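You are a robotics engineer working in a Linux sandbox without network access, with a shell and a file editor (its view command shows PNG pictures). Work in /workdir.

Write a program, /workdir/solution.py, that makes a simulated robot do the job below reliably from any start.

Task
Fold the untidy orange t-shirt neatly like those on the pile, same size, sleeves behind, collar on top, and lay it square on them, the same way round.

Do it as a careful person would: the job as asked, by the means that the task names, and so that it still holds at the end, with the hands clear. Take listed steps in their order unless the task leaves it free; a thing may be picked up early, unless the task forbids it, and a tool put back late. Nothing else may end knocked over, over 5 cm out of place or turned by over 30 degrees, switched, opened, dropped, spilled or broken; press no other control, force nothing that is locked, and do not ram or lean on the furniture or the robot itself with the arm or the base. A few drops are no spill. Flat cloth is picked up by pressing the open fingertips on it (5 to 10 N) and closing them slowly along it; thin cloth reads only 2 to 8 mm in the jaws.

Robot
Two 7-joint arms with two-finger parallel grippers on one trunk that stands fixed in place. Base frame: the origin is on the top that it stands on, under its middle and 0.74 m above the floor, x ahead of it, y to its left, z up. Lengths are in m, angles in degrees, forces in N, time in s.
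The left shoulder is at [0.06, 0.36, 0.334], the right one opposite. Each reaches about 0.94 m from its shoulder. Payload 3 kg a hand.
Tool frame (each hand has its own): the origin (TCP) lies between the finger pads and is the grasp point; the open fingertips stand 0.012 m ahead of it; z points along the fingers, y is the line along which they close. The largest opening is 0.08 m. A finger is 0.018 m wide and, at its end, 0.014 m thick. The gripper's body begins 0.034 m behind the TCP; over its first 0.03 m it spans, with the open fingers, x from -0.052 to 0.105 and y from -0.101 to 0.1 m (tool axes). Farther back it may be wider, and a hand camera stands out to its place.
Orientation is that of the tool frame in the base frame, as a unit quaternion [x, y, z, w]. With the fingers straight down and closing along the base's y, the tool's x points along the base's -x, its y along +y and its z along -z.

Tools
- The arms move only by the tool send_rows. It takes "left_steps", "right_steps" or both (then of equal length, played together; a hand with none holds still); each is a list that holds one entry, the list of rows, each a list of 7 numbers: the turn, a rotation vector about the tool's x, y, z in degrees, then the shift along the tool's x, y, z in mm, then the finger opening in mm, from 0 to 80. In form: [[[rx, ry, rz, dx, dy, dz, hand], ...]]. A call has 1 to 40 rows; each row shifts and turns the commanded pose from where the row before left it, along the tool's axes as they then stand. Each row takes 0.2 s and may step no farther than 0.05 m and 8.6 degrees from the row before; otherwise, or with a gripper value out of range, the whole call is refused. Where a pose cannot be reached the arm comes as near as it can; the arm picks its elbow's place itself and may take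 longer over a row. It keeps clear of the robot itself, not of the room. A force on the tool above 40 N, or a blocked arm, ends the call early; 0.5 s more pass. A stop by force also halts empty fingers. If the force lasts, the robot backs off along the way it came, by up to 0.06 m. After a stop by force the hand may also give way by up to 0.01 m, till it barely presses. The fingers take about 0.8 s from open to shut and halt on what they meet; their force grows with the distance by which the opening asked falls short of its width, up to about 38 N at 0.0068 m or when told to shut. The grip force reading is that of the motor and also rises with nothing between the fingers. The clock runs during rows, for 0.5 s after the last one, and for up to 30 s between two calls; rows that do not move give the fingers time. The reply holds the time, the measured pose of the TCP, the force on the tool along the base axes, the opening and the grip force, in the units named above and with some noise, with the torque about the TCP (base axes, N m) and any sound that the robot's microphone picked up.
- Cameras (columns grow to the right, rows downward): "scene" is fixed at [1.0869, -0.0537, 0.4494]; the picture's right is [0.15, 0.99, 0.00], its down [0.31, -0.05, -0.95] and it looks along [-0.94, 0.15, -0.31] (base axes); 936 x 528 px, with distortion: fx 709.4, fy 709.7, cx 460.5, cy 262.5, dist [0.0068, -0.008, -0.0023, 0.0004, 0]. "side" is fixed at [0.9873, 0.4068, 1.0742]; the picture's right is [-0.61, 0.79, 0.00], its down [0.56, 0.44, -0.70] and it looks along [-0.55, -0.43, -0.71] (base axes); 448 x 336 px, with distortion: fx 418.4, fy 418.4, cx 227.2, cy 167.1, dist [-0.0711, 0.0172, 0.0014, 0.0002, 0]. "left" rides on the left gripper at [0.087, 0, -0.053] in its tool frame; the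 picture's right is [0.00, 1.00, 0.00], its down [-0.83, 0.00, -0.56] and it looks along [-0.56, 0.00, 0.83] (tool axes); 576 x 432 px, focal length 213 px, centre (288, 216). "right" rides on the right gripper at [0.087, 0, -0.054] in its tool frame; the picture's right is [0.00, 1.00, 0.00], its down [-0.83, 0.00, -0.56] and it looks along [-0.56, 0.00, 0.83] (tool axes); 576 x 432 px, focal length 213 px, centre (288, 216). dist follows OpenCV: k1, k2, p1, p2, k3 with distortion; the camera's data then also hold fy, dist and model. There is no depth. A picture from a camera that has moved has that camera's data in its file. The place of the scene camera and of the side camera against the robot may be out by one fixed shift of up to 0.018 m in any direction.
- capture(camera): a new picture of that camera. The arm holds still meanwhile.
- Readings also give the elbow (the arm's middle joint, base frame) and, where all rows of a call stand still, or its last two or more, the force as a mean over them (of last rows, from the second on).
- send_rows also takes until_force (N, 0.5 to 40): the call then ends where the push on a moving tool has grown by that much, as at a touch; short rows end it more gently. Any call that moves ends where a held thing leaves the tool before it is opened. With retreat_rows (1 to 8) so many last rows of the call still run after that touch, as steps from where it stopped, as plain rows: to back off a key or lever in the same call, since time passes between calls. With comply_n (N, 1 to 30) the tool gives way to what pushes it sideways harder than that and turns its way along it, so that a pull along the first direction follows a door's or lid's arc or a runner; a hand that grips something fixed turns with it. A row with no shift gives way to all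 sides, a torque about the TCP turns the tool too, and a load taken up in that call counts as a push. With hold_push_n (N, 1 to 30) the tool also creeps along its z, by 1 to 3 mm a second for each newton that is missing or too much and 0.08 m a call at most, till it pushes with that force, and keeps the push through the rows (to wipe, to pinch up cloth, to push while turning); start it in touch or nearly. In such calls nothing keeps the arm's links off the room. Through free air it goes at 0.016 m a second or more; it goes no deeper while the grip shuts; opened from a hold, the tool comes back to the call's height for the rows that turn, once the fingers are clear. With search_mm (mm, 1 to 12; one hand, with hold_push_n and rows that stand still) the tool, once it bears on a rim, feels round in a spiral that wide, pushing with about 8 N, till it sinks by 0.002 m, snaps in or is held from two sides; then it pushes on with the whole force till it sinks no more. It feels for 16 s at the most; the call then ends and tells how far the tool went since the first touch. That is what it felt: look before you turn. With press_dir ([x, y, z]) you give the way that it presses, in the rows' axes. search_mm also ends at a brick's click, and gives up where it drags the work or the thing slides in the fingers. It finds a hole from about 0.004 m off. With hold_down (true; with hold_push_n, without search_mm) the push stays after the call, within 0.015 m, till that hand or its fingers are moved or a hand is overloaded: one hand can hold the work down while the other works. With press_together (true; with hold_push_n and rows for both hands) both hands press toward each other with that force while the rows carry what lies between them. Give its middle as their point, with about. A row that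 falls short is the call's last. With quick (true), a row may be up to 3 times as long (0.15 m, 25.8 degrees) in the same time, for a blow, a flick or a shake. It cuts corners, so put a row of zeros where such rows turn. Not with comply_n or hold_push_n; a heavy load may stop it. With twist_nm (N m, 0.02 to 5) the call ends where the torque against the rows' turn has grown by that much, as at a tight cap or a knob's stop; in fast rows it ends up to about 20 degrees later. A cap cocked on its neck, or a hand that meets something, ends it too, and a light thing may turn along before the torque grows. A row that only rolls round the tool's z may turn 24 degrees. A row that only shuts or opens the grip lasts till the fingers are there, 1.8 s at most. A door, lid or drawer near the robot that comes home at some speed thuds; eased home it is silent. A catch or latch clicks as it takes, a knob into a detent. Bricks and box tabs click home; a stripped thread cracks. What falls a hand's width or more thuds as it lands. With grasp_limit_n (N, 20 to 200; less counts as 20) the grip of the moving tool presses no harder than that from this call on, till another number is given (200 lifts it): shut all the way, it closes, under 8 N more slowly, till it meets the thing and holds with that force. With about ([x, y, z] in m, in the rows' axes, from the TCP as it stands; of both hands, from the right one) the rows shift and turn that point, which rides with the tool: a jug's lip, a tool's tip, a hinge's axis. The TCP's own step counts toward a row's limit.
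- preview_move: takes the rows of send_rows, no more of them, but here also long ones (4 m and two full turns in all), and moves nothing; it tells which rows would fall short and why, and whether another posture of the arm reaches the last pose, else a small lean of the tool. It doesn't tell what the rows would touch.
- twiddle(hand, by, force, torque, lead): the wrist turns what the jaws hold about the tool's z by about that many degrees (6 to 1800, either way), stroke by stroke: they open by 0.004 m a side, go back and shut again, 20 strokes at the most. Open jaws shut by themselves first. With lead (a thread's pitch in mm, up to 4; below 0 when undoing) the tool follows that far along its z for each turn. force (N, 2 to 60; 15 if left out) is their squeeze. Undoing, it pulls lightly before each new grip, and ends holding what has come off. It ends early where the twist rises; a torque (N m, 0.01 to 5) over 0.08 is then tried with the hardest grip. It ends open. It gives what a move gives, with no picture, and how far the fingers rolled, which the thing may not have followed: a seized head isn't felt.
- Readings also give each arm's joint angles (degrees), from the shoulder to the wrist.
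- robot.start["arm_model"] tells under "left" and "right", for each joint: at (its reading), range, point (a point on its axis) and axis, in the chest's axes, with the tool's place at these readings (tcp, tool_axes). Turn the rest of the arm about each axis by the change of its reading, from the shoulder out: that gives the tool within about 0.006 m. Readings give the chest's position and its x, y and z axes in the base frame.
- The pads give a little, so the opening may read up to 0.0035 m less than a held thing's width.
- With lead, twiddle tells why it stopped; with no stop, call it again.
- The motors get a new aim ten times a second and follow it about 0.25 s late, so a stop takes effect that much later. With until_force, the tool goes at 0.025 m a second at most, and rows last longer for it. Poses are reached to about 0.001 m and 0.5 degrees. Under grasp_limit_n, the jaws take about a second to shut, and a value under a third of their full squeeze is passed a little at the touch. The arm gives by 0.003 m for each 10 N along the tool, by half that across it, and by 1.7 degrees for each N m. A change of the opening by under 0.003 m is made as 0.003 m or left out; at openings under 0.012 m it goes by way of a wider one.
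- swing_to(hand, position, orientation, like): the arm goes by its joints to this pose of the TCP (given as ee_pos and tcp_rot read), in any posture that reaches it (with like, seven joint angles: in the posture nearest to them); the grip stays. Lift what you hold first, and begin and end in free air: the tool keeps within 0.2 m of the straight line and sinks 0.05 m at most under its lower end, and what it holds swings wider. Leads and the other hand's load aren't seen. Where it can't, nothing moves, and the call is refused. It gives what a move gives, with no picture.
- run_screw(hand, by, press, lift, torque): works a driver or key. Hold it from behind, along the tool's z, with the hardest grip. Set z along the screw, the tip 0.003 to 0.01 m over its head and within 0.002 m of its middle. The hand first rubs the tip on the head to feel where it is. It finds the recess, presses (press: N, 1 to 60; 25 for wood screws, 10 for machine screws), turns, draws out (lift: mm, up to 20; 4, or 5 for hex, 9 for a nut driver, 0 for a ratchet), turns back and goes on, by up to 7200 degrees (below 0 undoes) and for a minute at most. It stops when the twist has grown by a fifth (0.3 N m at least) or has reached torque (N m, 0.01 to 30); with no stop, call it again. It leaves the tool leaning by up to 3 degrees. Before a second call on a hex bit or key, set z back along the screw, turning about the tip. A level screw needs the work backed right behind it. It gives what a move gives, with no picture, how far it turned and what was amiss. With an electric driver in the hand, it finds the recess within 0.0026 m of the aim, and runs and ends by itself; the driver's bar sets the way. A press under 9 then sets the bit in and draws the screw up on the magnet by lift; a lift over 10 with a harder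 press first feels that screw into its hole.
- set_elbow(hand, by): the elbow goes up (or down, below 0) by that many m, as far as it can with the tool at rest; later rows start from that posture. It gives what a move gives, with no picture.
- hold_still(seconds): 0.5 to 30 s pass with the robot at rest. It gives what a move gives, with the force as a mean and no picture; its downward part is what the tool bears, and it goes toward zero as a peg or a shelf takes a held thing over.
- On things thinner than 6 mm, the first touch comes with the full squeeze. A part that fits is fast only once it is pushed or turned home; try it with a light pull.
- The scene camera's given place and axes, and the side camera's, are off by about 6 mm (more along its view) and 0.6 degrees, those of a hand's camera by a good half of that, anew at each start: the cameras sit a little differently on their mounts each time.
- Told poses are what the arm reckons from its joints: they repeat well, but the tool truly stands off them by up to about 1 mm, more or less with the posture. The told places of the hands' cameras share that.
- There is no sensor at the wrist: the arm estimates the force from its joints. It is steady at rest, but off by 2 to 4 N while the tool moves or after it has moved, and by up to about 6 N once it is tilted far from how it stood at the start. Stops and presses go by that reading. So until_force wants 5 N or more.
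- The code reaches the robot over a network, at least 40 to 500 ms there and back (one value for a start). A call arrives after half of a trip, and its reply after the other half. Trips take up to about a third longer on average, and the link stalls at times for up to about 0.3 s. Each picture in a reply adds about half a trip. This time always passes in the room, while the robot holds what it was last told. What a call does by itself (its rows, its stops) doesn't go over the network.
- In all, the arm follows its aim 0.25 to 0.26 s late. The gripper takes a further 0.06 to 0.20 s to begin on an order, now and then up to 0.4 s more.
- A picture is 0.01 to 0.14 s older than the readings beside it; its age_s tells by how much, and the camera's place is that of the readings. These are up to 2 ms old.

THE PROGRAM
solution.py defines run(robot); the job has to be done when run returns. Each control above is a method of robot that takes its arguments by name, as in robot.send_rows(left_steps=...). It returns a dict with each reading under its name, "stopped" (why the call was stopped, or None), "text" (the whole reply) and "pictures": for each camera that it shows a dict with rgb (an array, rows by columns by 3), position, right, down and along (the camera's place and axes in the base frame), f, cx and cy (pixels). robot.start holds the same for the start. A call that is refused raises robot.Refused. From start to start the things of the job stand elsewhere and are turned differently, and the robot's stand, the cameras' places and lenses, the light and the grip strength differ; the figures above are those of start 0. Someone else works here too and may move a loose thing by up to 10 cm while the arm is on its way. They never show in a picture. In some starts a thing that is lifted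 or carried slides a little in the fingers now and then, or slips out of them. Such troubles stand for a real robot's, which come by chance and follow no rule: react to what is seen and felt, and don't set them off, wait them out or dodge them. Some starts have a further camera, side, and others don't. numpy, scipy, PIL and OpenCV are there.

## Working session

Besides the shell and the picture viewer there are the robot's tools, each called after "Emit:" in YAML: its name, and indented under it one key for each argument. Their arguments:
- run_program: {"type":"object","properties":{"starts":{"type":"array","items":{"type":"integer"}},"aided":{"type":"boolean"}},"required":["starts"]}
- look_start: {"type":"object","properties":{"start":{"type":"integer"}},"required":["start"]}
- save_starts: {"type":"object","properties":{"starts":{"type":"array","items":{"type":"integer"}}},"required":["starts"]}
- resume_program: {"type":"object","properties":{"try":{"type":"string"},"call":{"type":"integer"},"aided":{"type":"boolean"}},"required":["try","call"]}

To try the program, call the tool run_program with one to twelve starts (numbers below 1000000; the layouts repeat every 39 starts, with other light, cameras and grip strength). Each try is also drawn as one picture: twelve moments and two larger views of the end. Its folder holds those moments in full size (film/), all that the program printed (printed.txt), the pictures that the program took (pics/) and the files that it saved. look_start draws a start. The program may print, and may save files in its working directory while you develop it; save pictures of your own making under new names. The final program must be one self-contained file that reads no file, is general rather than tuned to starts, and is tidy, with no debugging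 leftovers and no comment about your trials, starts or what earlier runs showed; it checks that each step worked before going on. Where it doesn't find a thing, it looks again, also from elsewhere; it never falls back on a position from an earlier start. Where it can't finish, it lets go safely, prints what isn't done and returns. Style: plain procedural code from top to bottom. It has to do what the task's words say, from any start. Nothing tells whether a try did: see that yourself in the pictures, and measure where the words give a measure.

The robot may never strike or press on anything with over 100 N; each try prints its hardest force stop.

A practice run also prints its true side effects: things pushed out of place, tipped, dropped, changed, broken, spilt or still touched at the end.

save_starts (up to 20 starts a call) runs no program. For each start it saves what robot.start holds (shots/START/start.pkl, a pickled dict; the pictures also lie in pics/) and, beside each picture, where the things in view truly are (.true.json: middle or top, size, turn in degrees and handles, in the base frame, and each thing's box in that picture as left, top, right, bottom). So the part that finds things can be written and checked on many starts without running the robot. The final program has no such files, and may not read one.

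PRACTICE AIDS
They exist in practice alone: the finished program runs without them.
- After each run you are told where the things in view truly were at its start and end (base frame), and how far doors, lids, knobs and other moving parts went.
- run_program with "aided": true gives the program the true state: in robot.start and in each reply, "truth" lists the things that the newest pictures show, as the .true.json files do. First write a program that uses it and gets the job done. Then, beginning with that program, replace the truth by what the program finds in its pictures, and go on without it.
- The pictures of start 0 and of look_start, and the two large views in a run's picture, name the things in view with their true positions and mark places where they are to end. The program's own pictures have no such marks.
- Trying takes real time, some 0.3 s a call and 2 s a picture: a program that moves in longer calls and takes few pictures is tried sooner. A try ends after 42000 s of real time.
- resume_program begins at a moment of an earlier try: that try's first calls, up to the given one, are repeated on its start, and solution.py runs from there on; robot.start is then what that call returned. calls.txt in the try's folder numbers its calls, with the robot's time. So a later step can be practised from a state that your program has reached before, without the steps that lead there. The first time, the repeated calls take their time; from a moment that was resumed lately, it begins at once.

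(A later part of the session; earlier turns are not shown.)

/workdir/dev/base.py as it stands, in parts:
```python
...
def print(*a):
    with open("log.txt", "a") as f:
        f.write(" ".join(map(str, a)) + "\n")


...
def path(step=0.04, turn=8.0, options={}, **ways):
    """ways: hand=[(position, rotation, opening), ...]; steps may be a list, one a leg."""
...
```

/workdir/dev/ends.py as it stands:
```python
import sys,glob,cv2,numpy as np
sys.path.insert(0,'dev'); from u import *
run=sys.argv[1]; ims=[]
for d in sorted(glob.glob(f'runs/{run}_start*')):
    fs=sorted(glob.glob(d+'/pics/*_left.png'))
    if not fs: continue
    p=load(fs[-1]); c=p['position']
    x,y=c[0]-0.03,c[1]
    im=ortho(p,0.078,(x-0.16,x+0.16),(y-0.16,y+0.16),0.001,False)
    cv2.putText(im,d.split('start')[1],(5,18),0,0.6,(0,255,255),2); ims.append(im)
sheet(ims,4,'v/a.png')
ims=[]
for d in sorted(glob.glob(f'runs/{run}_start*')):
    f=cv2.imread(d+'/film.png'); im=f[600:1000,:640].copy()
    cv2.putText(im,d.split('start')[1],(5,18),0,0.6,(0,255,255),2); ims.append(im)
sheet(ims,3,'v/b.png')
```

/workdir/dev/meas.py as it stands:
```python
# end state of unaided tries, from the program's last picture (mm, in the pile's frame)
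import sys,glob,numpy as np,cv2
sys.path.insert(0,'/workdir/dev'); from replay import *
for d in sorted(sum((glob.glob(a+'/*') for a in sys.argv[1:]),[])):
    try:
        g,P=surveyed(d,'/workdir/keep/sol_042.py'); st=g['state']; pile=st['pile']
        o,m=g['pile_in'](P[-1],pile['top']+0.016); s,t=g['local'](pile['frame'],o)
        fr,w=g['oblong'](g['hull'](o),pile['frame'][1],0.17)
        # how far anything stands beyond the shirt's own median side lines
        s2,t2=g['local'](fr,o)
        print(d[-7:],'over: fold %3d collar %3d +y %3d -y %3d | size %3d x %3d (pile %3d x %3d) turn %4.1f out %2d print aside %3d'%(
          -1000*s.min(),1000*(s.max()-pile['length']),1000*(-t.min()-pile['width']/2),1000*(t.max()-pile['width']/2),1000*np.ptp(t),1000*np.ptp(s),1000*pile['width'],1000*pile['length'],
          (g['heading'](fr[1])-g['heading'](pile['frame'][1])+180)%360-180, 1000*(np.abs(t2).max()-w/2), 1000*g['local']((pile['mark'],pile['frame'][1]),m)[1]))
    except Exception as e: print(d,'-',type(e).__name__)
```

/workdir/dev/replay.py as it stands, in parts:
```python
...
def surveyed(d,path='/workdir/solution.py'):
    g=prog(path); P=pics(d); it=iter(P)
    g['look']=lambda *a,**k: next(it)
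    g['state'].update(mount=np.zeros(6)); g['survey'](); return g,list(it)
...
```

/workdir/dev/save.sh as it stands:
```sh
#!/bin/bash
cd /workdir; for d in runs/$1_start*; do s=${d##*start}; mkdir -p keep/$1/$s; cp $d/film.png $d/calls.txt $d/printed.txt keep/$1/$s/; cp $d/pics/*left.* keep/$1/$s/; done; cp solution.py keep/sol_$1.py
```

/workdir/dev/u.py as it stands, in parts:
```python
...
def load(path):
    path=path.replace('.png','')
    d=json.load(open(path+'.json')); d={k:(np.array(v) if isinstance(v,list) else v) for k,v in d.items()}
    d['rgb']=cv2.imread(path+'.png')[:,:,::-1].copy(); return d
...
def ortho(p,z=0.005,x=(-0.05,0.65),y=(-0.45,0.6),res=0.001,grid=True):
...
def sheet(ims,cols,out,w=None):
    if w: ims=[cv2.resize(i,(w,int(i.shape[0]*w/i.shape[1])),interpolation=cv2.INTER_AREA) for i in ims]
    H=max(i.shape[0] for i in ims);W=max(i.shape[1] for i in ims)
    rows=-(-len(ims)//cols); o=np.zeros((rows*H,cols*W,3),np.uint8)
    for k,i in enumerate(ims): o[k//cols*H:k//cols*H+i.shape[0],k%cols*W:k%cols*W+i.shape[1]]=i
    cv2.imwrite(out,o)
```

```bash
cd /workdir; cmp solution.py keep/sol_050.py && echo same; dev/save.sh 050; python3 dev/ends.py 050; python3 dev/meas.py keep/050; cp v/a.png v/c.png; awk '{printf "%s:%s:%s ", $1,$2,$4}' keep/050/411/calls.txt; ls keep/050/411
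```

```text
same
050/392 over: fold   6 collar   8 +y   0 -y   4 | size 182 x 230 (pile 178 x 215) turn -1.0 out  5 print aside   0
050/397 over: fold   5 collar  12 +y   8 -y   4 | size 190 x 233 (pile 177 x 215) turn -2.0 out  4 print aside   0
050/401 over: fold   7 collar  11 +y   1 -y   3 | size 183 x 232 (pile 177 x 213) turn  1.5 out  2 print aside  -1
050/403 over: fold   6 collar   4 +y   2 -y  -3 | size 175 x 225 (pile 176 x 213) turn -1.0 out  1 print aside  -4
050/406 over: fold  11 collar   2 +y   2 -y   8 | size 188 x 227 (pile 177 x 213) turn  3.5 out  8 print aside -10
050/408 over: fold   4 collar  10 +y   6 -y   3 | size 189 x 230 (pile 179 x 215) turn -1.2 out  7 print aside  -3
keep/050/411 - TypeError
050/415 over: fold   5 collar  10 +y   1 -y   0 | size 180 x 232 (pile 179 x 216) turn -1.5 out  3 print aside  -6
050/418 over: fold   4 collar   7 +y   6 -y   0 | size 185 x 227 (pile 179 x 216) turn  0.0 out  3 print aside  -1
050/421 over: fold  11 collar   1 +y  -5 -y   6 | size 178 x 227 (pile 177 x 214) turn  0.5 out  1 print aside   0
050/424 over: fold   9 collar  10 +y   3 -y   9 | size 192 x 235 (pile 178 x 215) turn -0.2 out  8 print aside  -5
050/428 over: fold   4 collar   6 +y   1 -y   2 | size 182 x 227 (pile 178 x 215) turn  1.8 out  2 print aside  -3
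1:0.2:preview_move 2:3.7:send_rows 3:4.0:capture 4:4.5:preview_move 5:7.9:send_rows 6:8.2:capture 7:8.6:preview_move 8:11.4:send_rows 9:11.8:capture 10:12.2:preview_move 11:15.2:send_rows 12:15.5:capture 13:16.2:preview_move 14:19.0:send_rows 15:19.3:capture 16:22.0:swing_to 17:25.2:swing_to 18:25.5:preview_move 19:25.8:preview_move 20:28.2:send_rows 21:28.6:capture 22:30.0:send_rows 23:31.8:send_rows 24:34.5:send_rows 25:35.5:send_rows 26:36.6:send_rows 27:40.2:send_rows 28:40.5:preview_move 29:45.3:send_rows 30:45.6:capture 31:48.4:swing_to 32:51.6:swing_to 33:51.9:preview_move 34:54.0:send_rows 35:54.3:capture 36:55.7:send_rows 37:57.3:send_rows 38:59.9:send_rows 39:61.1:send_rows 40:62.1:send_rows 41:65.3:send_rows 42:65.6:preview_move 43:70.6:send_rows 44:70.9:capture 45:73.7:swing_to 46:76.9:swing_to 47:77.2:preview_move 48:79.6:send_rows 49:79.9:capture 50:81.4:send_rows 51:83.0:send_rows 52:85.5:send_rows 53:86.9:send_rows 54:91.3:send_rows 55:98.7:send_rows 56:101.1:send_rows 57:101.5:preview_move 58:105.4:send_rows 59:105.7:capture 60:109.6:send_rows 61:112.0:send_rows 62:115.9:send_rows 63:116.2:preview_move 64:119.4:send_rows 65:119.7:capture 66:123.8:send_rows 67:124.0:preview_move 68:126.6:send_rows 69:126.9:capture 70:128.4:send_rows 71:129.9:send_rows 72:137.0:send_rows 73:140.2:send_rows 74:143.2:send_rows 75:145.7:send_rows 76:146.0:preview_move 77:149.8:send_rows 78:150.0:capture 79:153.8:send_rows 80:154.1:preview_move 81:156.9:send_rows 82:157.2:capture 83:158.6:send_rows 84:160.2:send_rows 85:167.2:send_rows 86:170.4:send_rows 87:173.6:send_rows 88:176.1:send_rows 89:176.4:preview_move 90:180.0:send_rows 91:180.3:capture 92:183.5:swing_to 93:186.1:swing_to 94:186.4:preview_move 95:186.7:preview_move 96:188.4:send_rows 97:188.7:capture 98:190.3:send_rows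 99:192.0:send_rows 100:194.6:send_rows 101:199.9:send_rows 102:200.2:preview_move 103:203.8:send_rows 104:204.1:capture 105:207.3:swing_to 106:209.8:swing_to 107:210.1:preview_move 108:211.8:send_rows 109:212.1:capture 110:213.7:send_rows 111:215.3:send_rows 112:217.5:send_rows 113:222.8:send_rows 114:223.1:preview_move 115:226.7:send_rows 116:226.9:capture 117:230.3:send_rows 000_left.json
000_left.png
003_left.json
003_left.png
007_left.json
007_left.png
010_left.json
010_left.png
014_left.json
014_left.png
017_left.json
017_left.png
025_left.json
025_left.png
037_left.json
037_left.png
043_left.json
043_left.png
055_left.json
055_left.png
061_left.json
061_left.png
075_left.json
075_left.png
083_left.json
083_left.png
088_left.json
088_left.png
099_left.json
099_left.png
104_left.json
104_left.png
115_left.json
115_left.png
122_left.json
122_left.png
130_left.json
130_left.png
136_left.json
136_left.png
144_left.json
144_left.png
calls.txt
film.png
printed.txt
```

View /workdir/v/c.png

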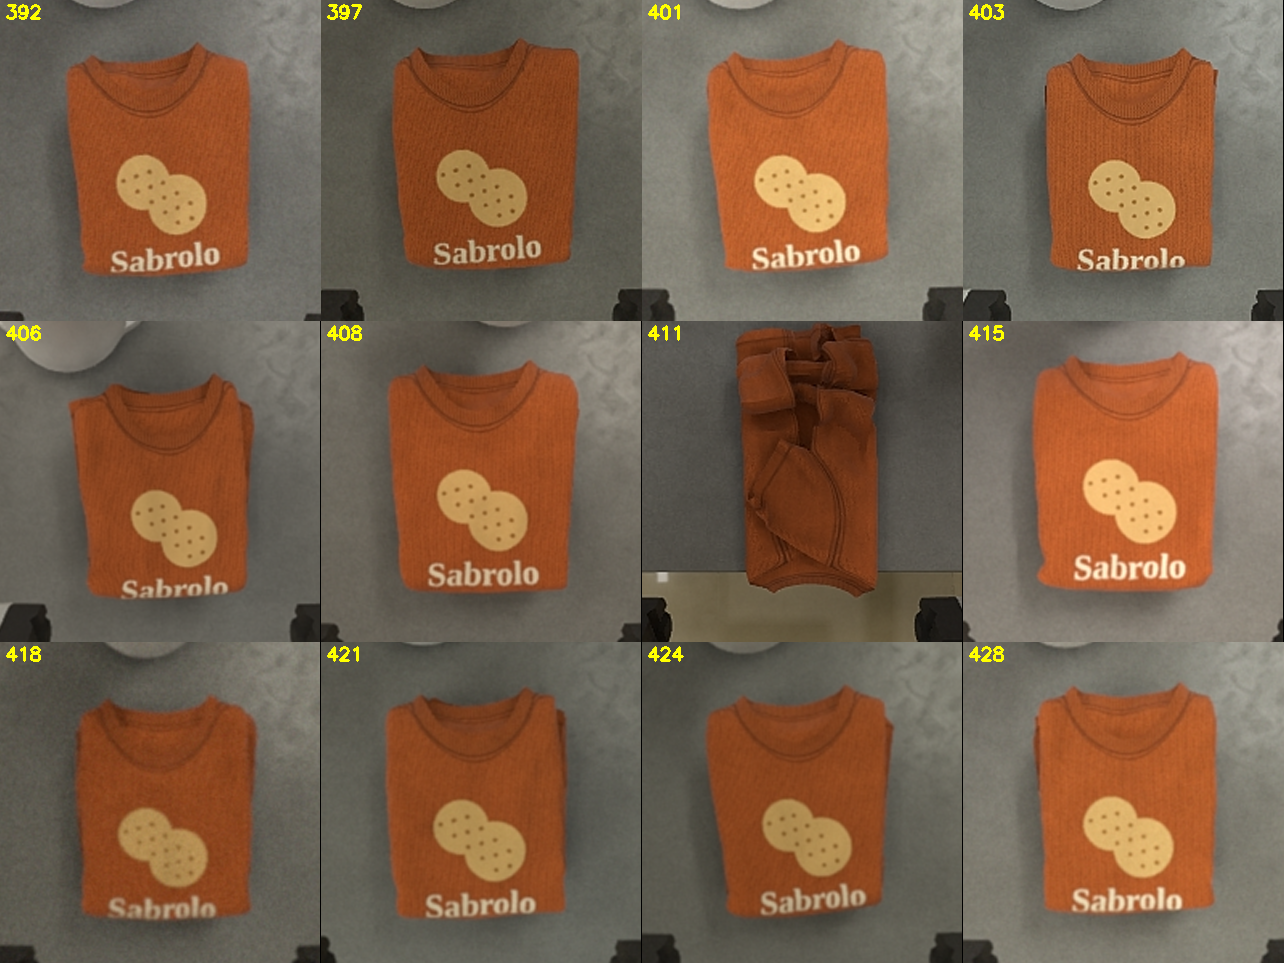

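View /workdir/runs/050_start411/film.png

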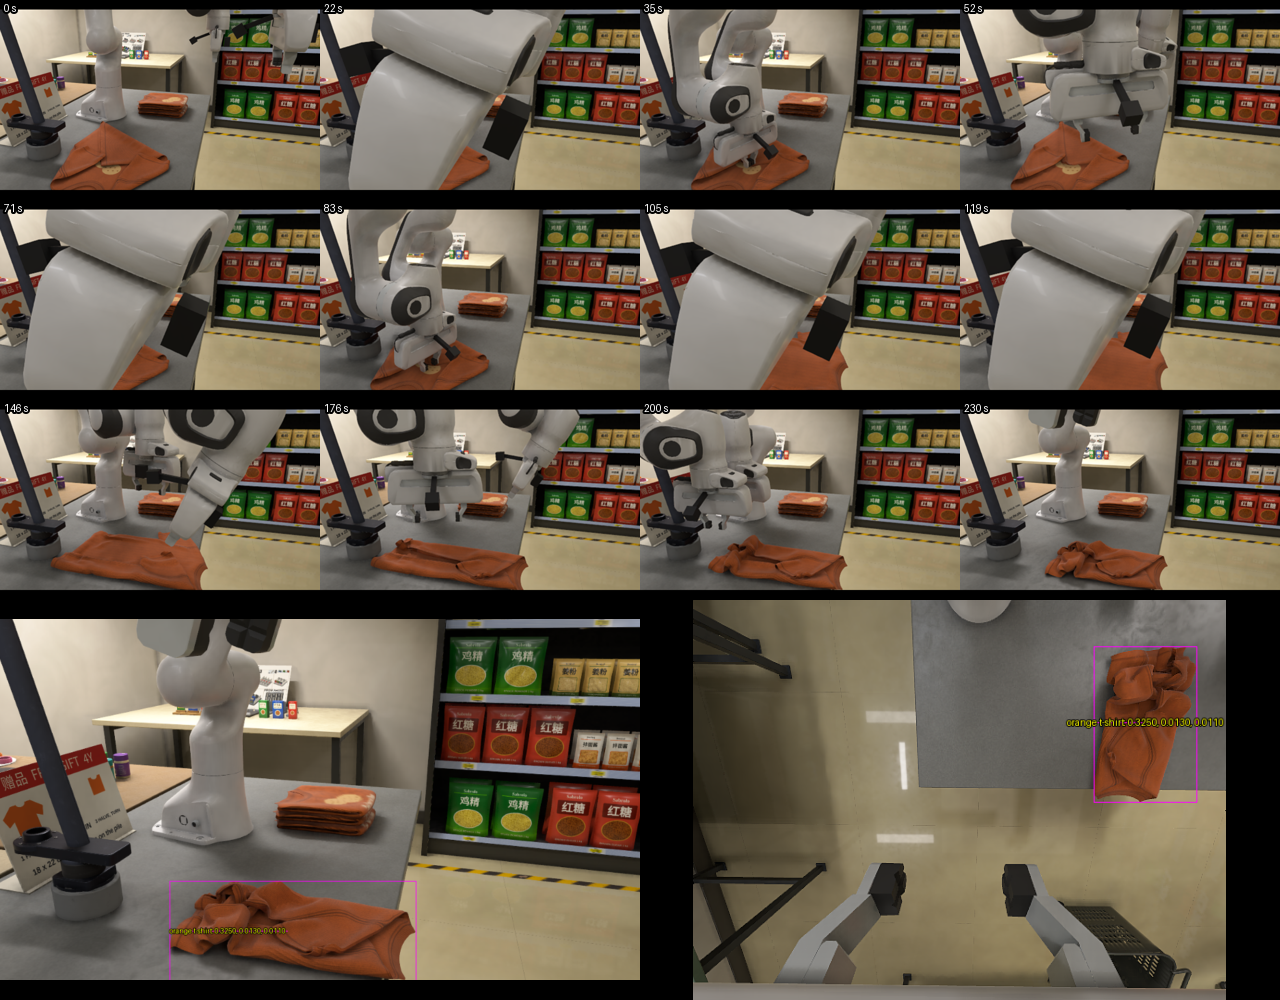

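```bash
cd /workdir; cat > /tmp/q.py <<'E'
import sys,cv2,glob
sys.path.insert(0,'dev'); from u import *
ims=[]
for n in ('017','037','055','075','083','099','115','130','144'):
    im=ortho(load('keep/050/411/%s_left.png'%n),0.006,(0.03,0.56),(-0.29,0.33),0.001,True); cv2.putText(im,n,(35,38),0,0.7,(0,255,255),2); ims.append(im)
sheet(ims,3,'v/a.png')
E
python3 /tmp/q.py; awk '{printf "%s:%s:%s ", $1,$2,$4}' keep/046/186/calls.txt; echo;  awk '{printf "%s:%s:%s ", $1,$2,$4}' keep/049/372/calls.txt | cut -c1-900; ls runs/050_start411/film
```

```text
1:0.1:preview_move 2:2.1:send_rows 3:2.3:capture 4:2.7:preview_move 5:5.2:send_rows 6:5.4:capture 7:5.8:preview_move 8:8.5:send_rows 9:8.7:capture 10:9.0:preview_move 11:12.0:send_rows 12:12.2:capture 13:12.8:preview_move 14:15.6:send_rows 15:15.8:capture 16:18.3:swing_to 17:20.9:swing_to 18:21.1:preview_move 19:22.9:send_rows 20:23.1:capture 21:24.3:send_rows 22:25.9:send_rows 23:28.4:send_rows 24:29.8:send_rows 25:33.9:send_rows 26:41.8:send_rows 27:44.3:send_rows 28:44.6:preview_move 29:47.8:send_rows 30:48.0:capture 31:51.8:send_rows 32:53.3:send_rows 33:57.3:send_rows 34:57.5:preview_move 35:60.8:send_rows 36:61.0:capture 37:65.0:send_rows 38:65.2:preview_move 39:67.9:send_rows 40:68.1:capture 41:69.6:send_rows 42:71.1:send_rows 43:73.4:send_rows 44:77.1:send_rows 45:79.8:send_rows 46:80.1:preview_move 47:83.8:send_rows 48:84.1:capture 49:88.1:send_rows 50:88.3:preview_move 51:91.0:send_rows 52:91.2:capture 53:92.5:send_rows 54:94.2:send_rows 55:96.6:send_rows 56:99.7:send_rows 57:102.8:send_rows 58:105.4:send_rows 59:105.6:preview_move 60:109.4:send_rows 61:109.6:capture 62:113.3:send_rows 63:113.5:preview_move 64:116.2:send_rows 65:116.5:capture 66:117.8:send_rows 67:119.3:send_rows 68:121.8:send_rows 69:125.1:send_rows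 70:128.0:send_rows 71:130.5:send_rows 72:130.8:preview_move 73:134.3:send_rows 74:134.5:capture 75:137.7:swing_to 76:139.8:swing_to 77:140.0:preview_move 78:141.6:send_rows 79:141.9:capture 80:143.4:send_rows 81:144.9:send_rows 82:151.9:send_rows 83:153.6:send_rows 84:157.0:send_rows 85:160.4:send_rows 86:160.6:preview_move 87:163.9:send_rows 88:164.1:capture 89:164.6:preview_move 90:168.1:send_rows 91:168.3:capture 92:172.3:swing_to 93:174.9:swing_to 94:175.1:preview_move 95:176.6:send_rows 96:176.8:capture 97:178.2:send_rows 98:179.7:send_rows 99:181.0:send_rows 100:182.6:send_rows 101:188.5:send_rows 102:193.1:send_rows 103:196.2:send_rows 104:198.5:send_rows 105:201.8:send_rows 106:210.6:send_rows 107:219.3:send_rows 108:220.9:send_rows 109:222.1:send_rows 110:222.4:preview_move 111:225.6:send_rows 112:225.8:capture 113:226.2:preview_move 114:228.6:send_rows 115:228.8:capture 
1:0.1:preview_move 2:3.4:send_rows 3:3.6:capture 4:4.0:preview_move 5:7.3:send_rows 6:7.5:capture 7:7.8:preview_move 8:10.5:send_rows 9:10.7:capture 10:11.0:preview_move 11:13.9:send_rows 12:14.2:capture 13:14.8:preview_move 14:17.5:send_rows 15:17.7:capture 16:20.4:swing_to 17:23.5:swing_to 18:23.7:preview_move 19:23.9:preview_move 20:26.2:send_rows 21:26.4:capture 22:27.8:send_rows 23:28.9:send_rows 24:32.2:send_rows 25:32.5:preview_move 26:37.2:send_rows 27:37.4:capture 28:40.1:swing_to 29:43.1:swing_to 30:43.3:preview_move 31:43.5:preview_move 32:45.7:send_rows 33:45.9:capture 34:47.2:send_rows 35:48.8:send_rows 36:55.7:send_rows 37:57.0:send_rows 38:61.4:send_rows 39:68.7:send_rows 40:75.6:send_rows 41:75.9:preview_move 42:79.7:send_rows 43:80.0:capture 44:83.7:send_rows 45:85.2:send_rows 46:89.8:send_rows 47:90.0:preview_move 48:93.2:send_rows 49:93.4:capture 50:97.3:send_rows 51:9
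00_0s.png
01_22s.png
02_35s.png
03_52s.png
04_71s.png
05_83s.png
06_105s.png
07_119s.png
08_146s.png
09_176s.png
10_200s.png
11_230s.png
```

View /workdir/v/a.png

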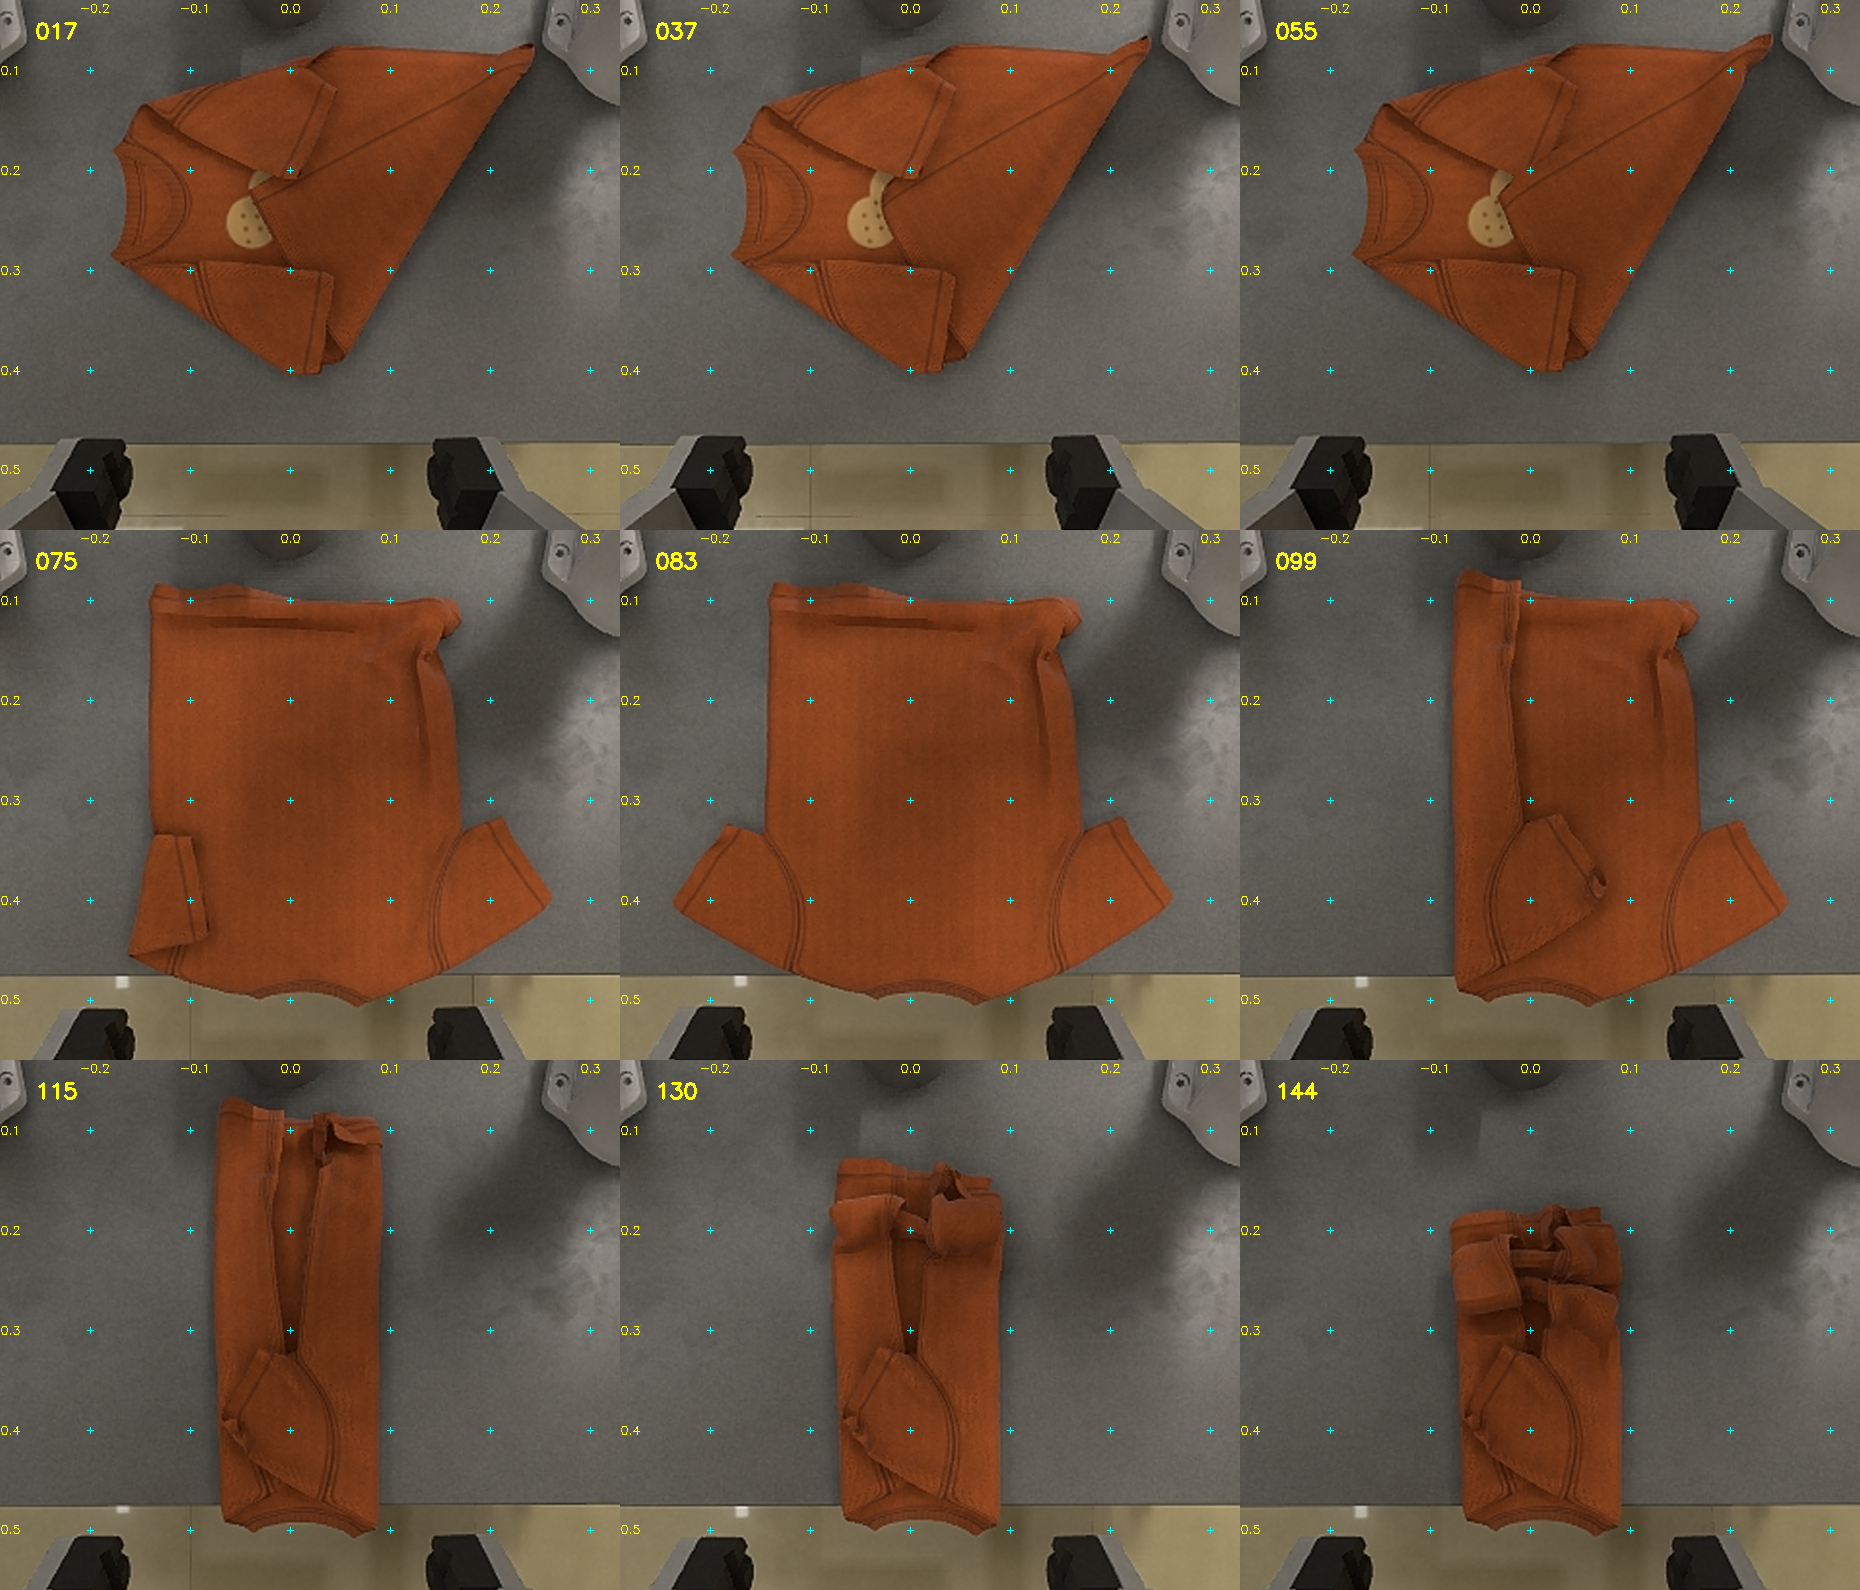

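```bash
cd /workdir; cat dev/build.sh dev/dbg.py; cat > /tmp/q.py <<'E'
import sys,glob
sys.path.insert(0,'/workdir/dev'); from replay import *
for d in ['keep/042/138','keep/045/177','keep/048/216','keep/048/255','keep/048/294','keep/049/333','keep/049/372','keep/050/411']:
    g,P=surveyed(d); it=iter(P); g['look']=lambda *a,**k: next(it)
    hem=g['hem_of_untidy'](g['see_shirt'](0.008,0.36)[0]); tip=g['at'](hem,0.008,-0.004); a=g['heading'](hem[1])
    yaw=np.clip(g['heading'](tip-g['shoulder']('left')[:2]),a-20,a+20)
    tilt=next((t for t in range(60) if g['room']('left',np.array([*tip,0.016]),g['down'](yaw,t))>=g['ROOM']),60)
    print(d,hem[0].round(4),hem[1].round(5),'a %.1f yaw %.1f tilt %d'%(a,yaw,tilt),tip.round(4),'mount',g['state']['mount'].round(5).tolist() if '411' in d else '')
E
python3 /tmp/q.py
```

```text
#!/bin/bash
# build.sh [AIR]: debug build
cd /workdir; cat dev/main.py dev/dbg.py dev/dbg2.py dev/var.py > solution.py
[ -n "$1" ] && sed -i "s/^AIR = 0.0/AIR = $1/" solution.py
python3 -m py_compile solution.py


import time, traceback
T0 = time.time()
IDS = {(1.087, -0.054, 0.449): 0, (1.07, 0.198, 0.515): 1, (0.454, -0.746, 0.447): 2, (1.061, 0.203, 0.492): 3, (1.099, 0.13, 0.483): 4, (0.654, 0.608, 0.406): 5, (1.128, 0.169, 0.398): 6, (0.334, -0.695, 0.411): 7, (0.995, 0.177, 0.41): 8, (0.375, -0.685, 0.467): 9, (1.108, 0.113, 0.344): 10, (0.765, -0.584, 0.347): 11, (0.685, -0.498, 0.451): 12, (0.404, 0.777, 0.455): 13, (0.683, -0.506, 0.436): 14, (1.164, 0.057, 0.323): 15, (1.055, 0.408, 0.391): 16, (0.832, -0.551, 0.449): 17, (1.005, -0.449, 0.383): 18, (1.146, -0.076, 0.365): 19, (1.068, 0.459, 0.301): 20, (0.727, -0.429, 0.399): 21, (0.996, -0.461, 0.423): 22, (0.394, -0.738, 0.517): 23, (0.974, 0.38, 0.291): 24, (1.065, -0.272, 0.496): 25,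 (0.98, -0.327, 0.295): 26, (1.1, 0.16, 0.457): 27, (0.412, 0.815, 0.37): 28, (1.062, 0.256, 0.314): 29, (0.967, 0.367, 0.464): 30, (0.776, -0.586, 0.299): 31, (1.181, -0.037, 0.323): 32, (0.839, -0.503, 0.525): 33, (0.32, 0.783, 0.357): 34, (0.333, -0.725, 0.37): 35, (1.155, 0.112, 0.332): 36, (0.526, -0.688, 0.357): 37, (1.073, 0.416, 0.304): 38, (1.05, 0.252, 0.424): 39}


def log(*a):
    with open("log.txt", "a") as f:
        f.write(" ".join(str(np.round(x, 4).tolist()) if isinstance(x, (np.ndarray, float)) else str(x) for x in a) + "\n")


def show(tag="", hands=("left", "right")):
    r = state["reply"]
    log("#", tag, "t=%.1f real=%.0f" % (r["clock"], time.time() - T0), r["stopped"] or "")
    for h in hands:
        log("   ", h[0], r[h + "_ee_pos"], "e", np.round(1000 * (measured(h)[0] - state["aim"][h][0]), 1), "F", r[h + "_ft_force"], "w", r[h + "_width"], r[h + "_grip_force"], [round(a) for a in r[h + "_joint angles"]])
    extra = [l for l in r["text"].split("\n") if not l.startswith(("clock", "left_", "right_", "chest", "left joints", "right joints", "stops so"))]
    if extra:
        log("    text:", extra)


def snap(cam, tag=""):
    r = state["robot"].capture(camera=cam)
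    state["shots"] = state.get("shots", 0) + 1
    p = r["pictures"][cam]
    name = "s%02d_%s_%s" % (state["shots"], tag, cam)
    cv2.imwrite(name + ".png", p["rgb"][:, :, ::-1])
    import json
    json.dump({k: np.asarray(v).tolist() for k, v in p.items() if k != "rgb"} | {"truth": r.get("truth")}, open(name + ".json", "w"))
    for t in r.get("truth", []):
        if t["name"] == "orange t-shirt":
            t = {k: v for k, v in t.items() if k not in ("name", "box", "boxes", "corners")}
            if t != state.get("told"):
                log("    truth", t)
            state["told"] = t
    state["truth"] = r.get("truth")
    return p


def start_id(robot):
    p = robot.start["pictures"].get("scene") or robot.capture(camera="scene")["pictures"]["scene"]
    return IDS.get(tuple(np.round(p["position"], 3).tolist()))


def truth(name="orange t-shirt"):
    return max((t for t in state["truth"] if t["name"] == name), key=lambda t: t["centre"][2])
keep/042/138 [0.0851 0.2432] [ 0.50544 -0.86286] a -59.6 yaw -78.5 tilt 43 [0.0857 0.2342] mount 
keep/045/177 [0.0852 0.2451] [ 0.50301 -0.86428] a -59.8 yaw -78.3 tilt 43 [0.0857 0.2361] mount 
keep/048/216 [0.0839 0.2459] [ 0.49888 -0.86667] a -60.1 yaw -78.8 tilt 44 [0.0844 0.237 ] mount 
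keep/048/255 [0.0862 0.2455] [ 0.49957 -0.86627] a -60.0 yaw -77.8 tilt 43 [0.0868 0.2366] mount 
keep/048/294 [0.0873 0.2432] [ 0.49842 -0.86693] a -60.1 yaw -77.5 tilt 43 [0.0879 0.2342] mount 
keep/049/333 [0.0862 0.2452] [ 0.49804 -0.86715] a -60.1 yaw -77.8 tilt 43 [0.0867 0.2363] mount 
keep/049/372 [0.0852 0.2439] [ 0.50047 -0.86576] a -60.0 yaw -78.4 tilt 43 [0.0858 0.2349] mount 
keep/050/411 [0.086  0.2423] [ 0.50823 -0.86122] a -59.5 yaw -78.1 tilt 43 [0.0866 0.2334] mount [0.00324, 0.00115, -0.00475, 7e-05, -0.00246, -0.00107]
```

```bash
cd /workdir; ls; cmp solution.py keep/sol_050.py && echo same; cmp dev/main.py keep/main_050.py && echo mainsame; ls dev keep | head -100; cat dev/final.sh
```

```text
__pycache__
dev
keep
pics
runs
shots
solution.py
start0
v
same
mainsame
dev:
a1.py
a2.py
a3.py
a4.py
base.py
build.sh
core.py
dbg.py
dbg2.py
ends.py
f.py
fake.py
final.sh
fk.py
h.py
j.sh
k.py
keep.sh
main.py
meas.py
mk.py
p1.py
p2.py
p3.py
p4.py
pk.py
r.sh
rel.py
replay.py
s.py
save.sh
seq.py
sh.py
t1.py
t2.py
t3.py
t4.py
t5.py
top.py
u.py
var.py
w.py
wid.py
x1.py
x2.py
x3.py
x3r.py
x4.py
x5.py
x5s.py

keep:
007_start0
007_start1
007_start10
007_start11
007_start12
007_start14
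007_start15
007_start17
007_start22
007_start28
007_start34
007_start4
010_start0
010_start1
010_start13
010_start16
010_start2
010_start21
010_start22
010_start27
010_start30
010_start35
010_start38
010_start4
011_start13
011_start18
011_start19
011_start21
011_start24
011_start28
011_start3
011_start33
011_start5
011_start6
011_start8
011_start9
013_start0
013_start1
013_start13
013_start16
013_start18
013_start2
013_start21
013_start22
013_start27
013_start35
013_start38
#!/bin/bash
cd /workdir; grep -v '# DBG$' dev/main.py > solution.py; python3 -m py_compile solution.py && grep -nE '\b(V|AIR|log|show|snap|DBG|traceback|finale|choose|profile|check_hem|air_outline)\b' solution.py; wc -l solution.py
```

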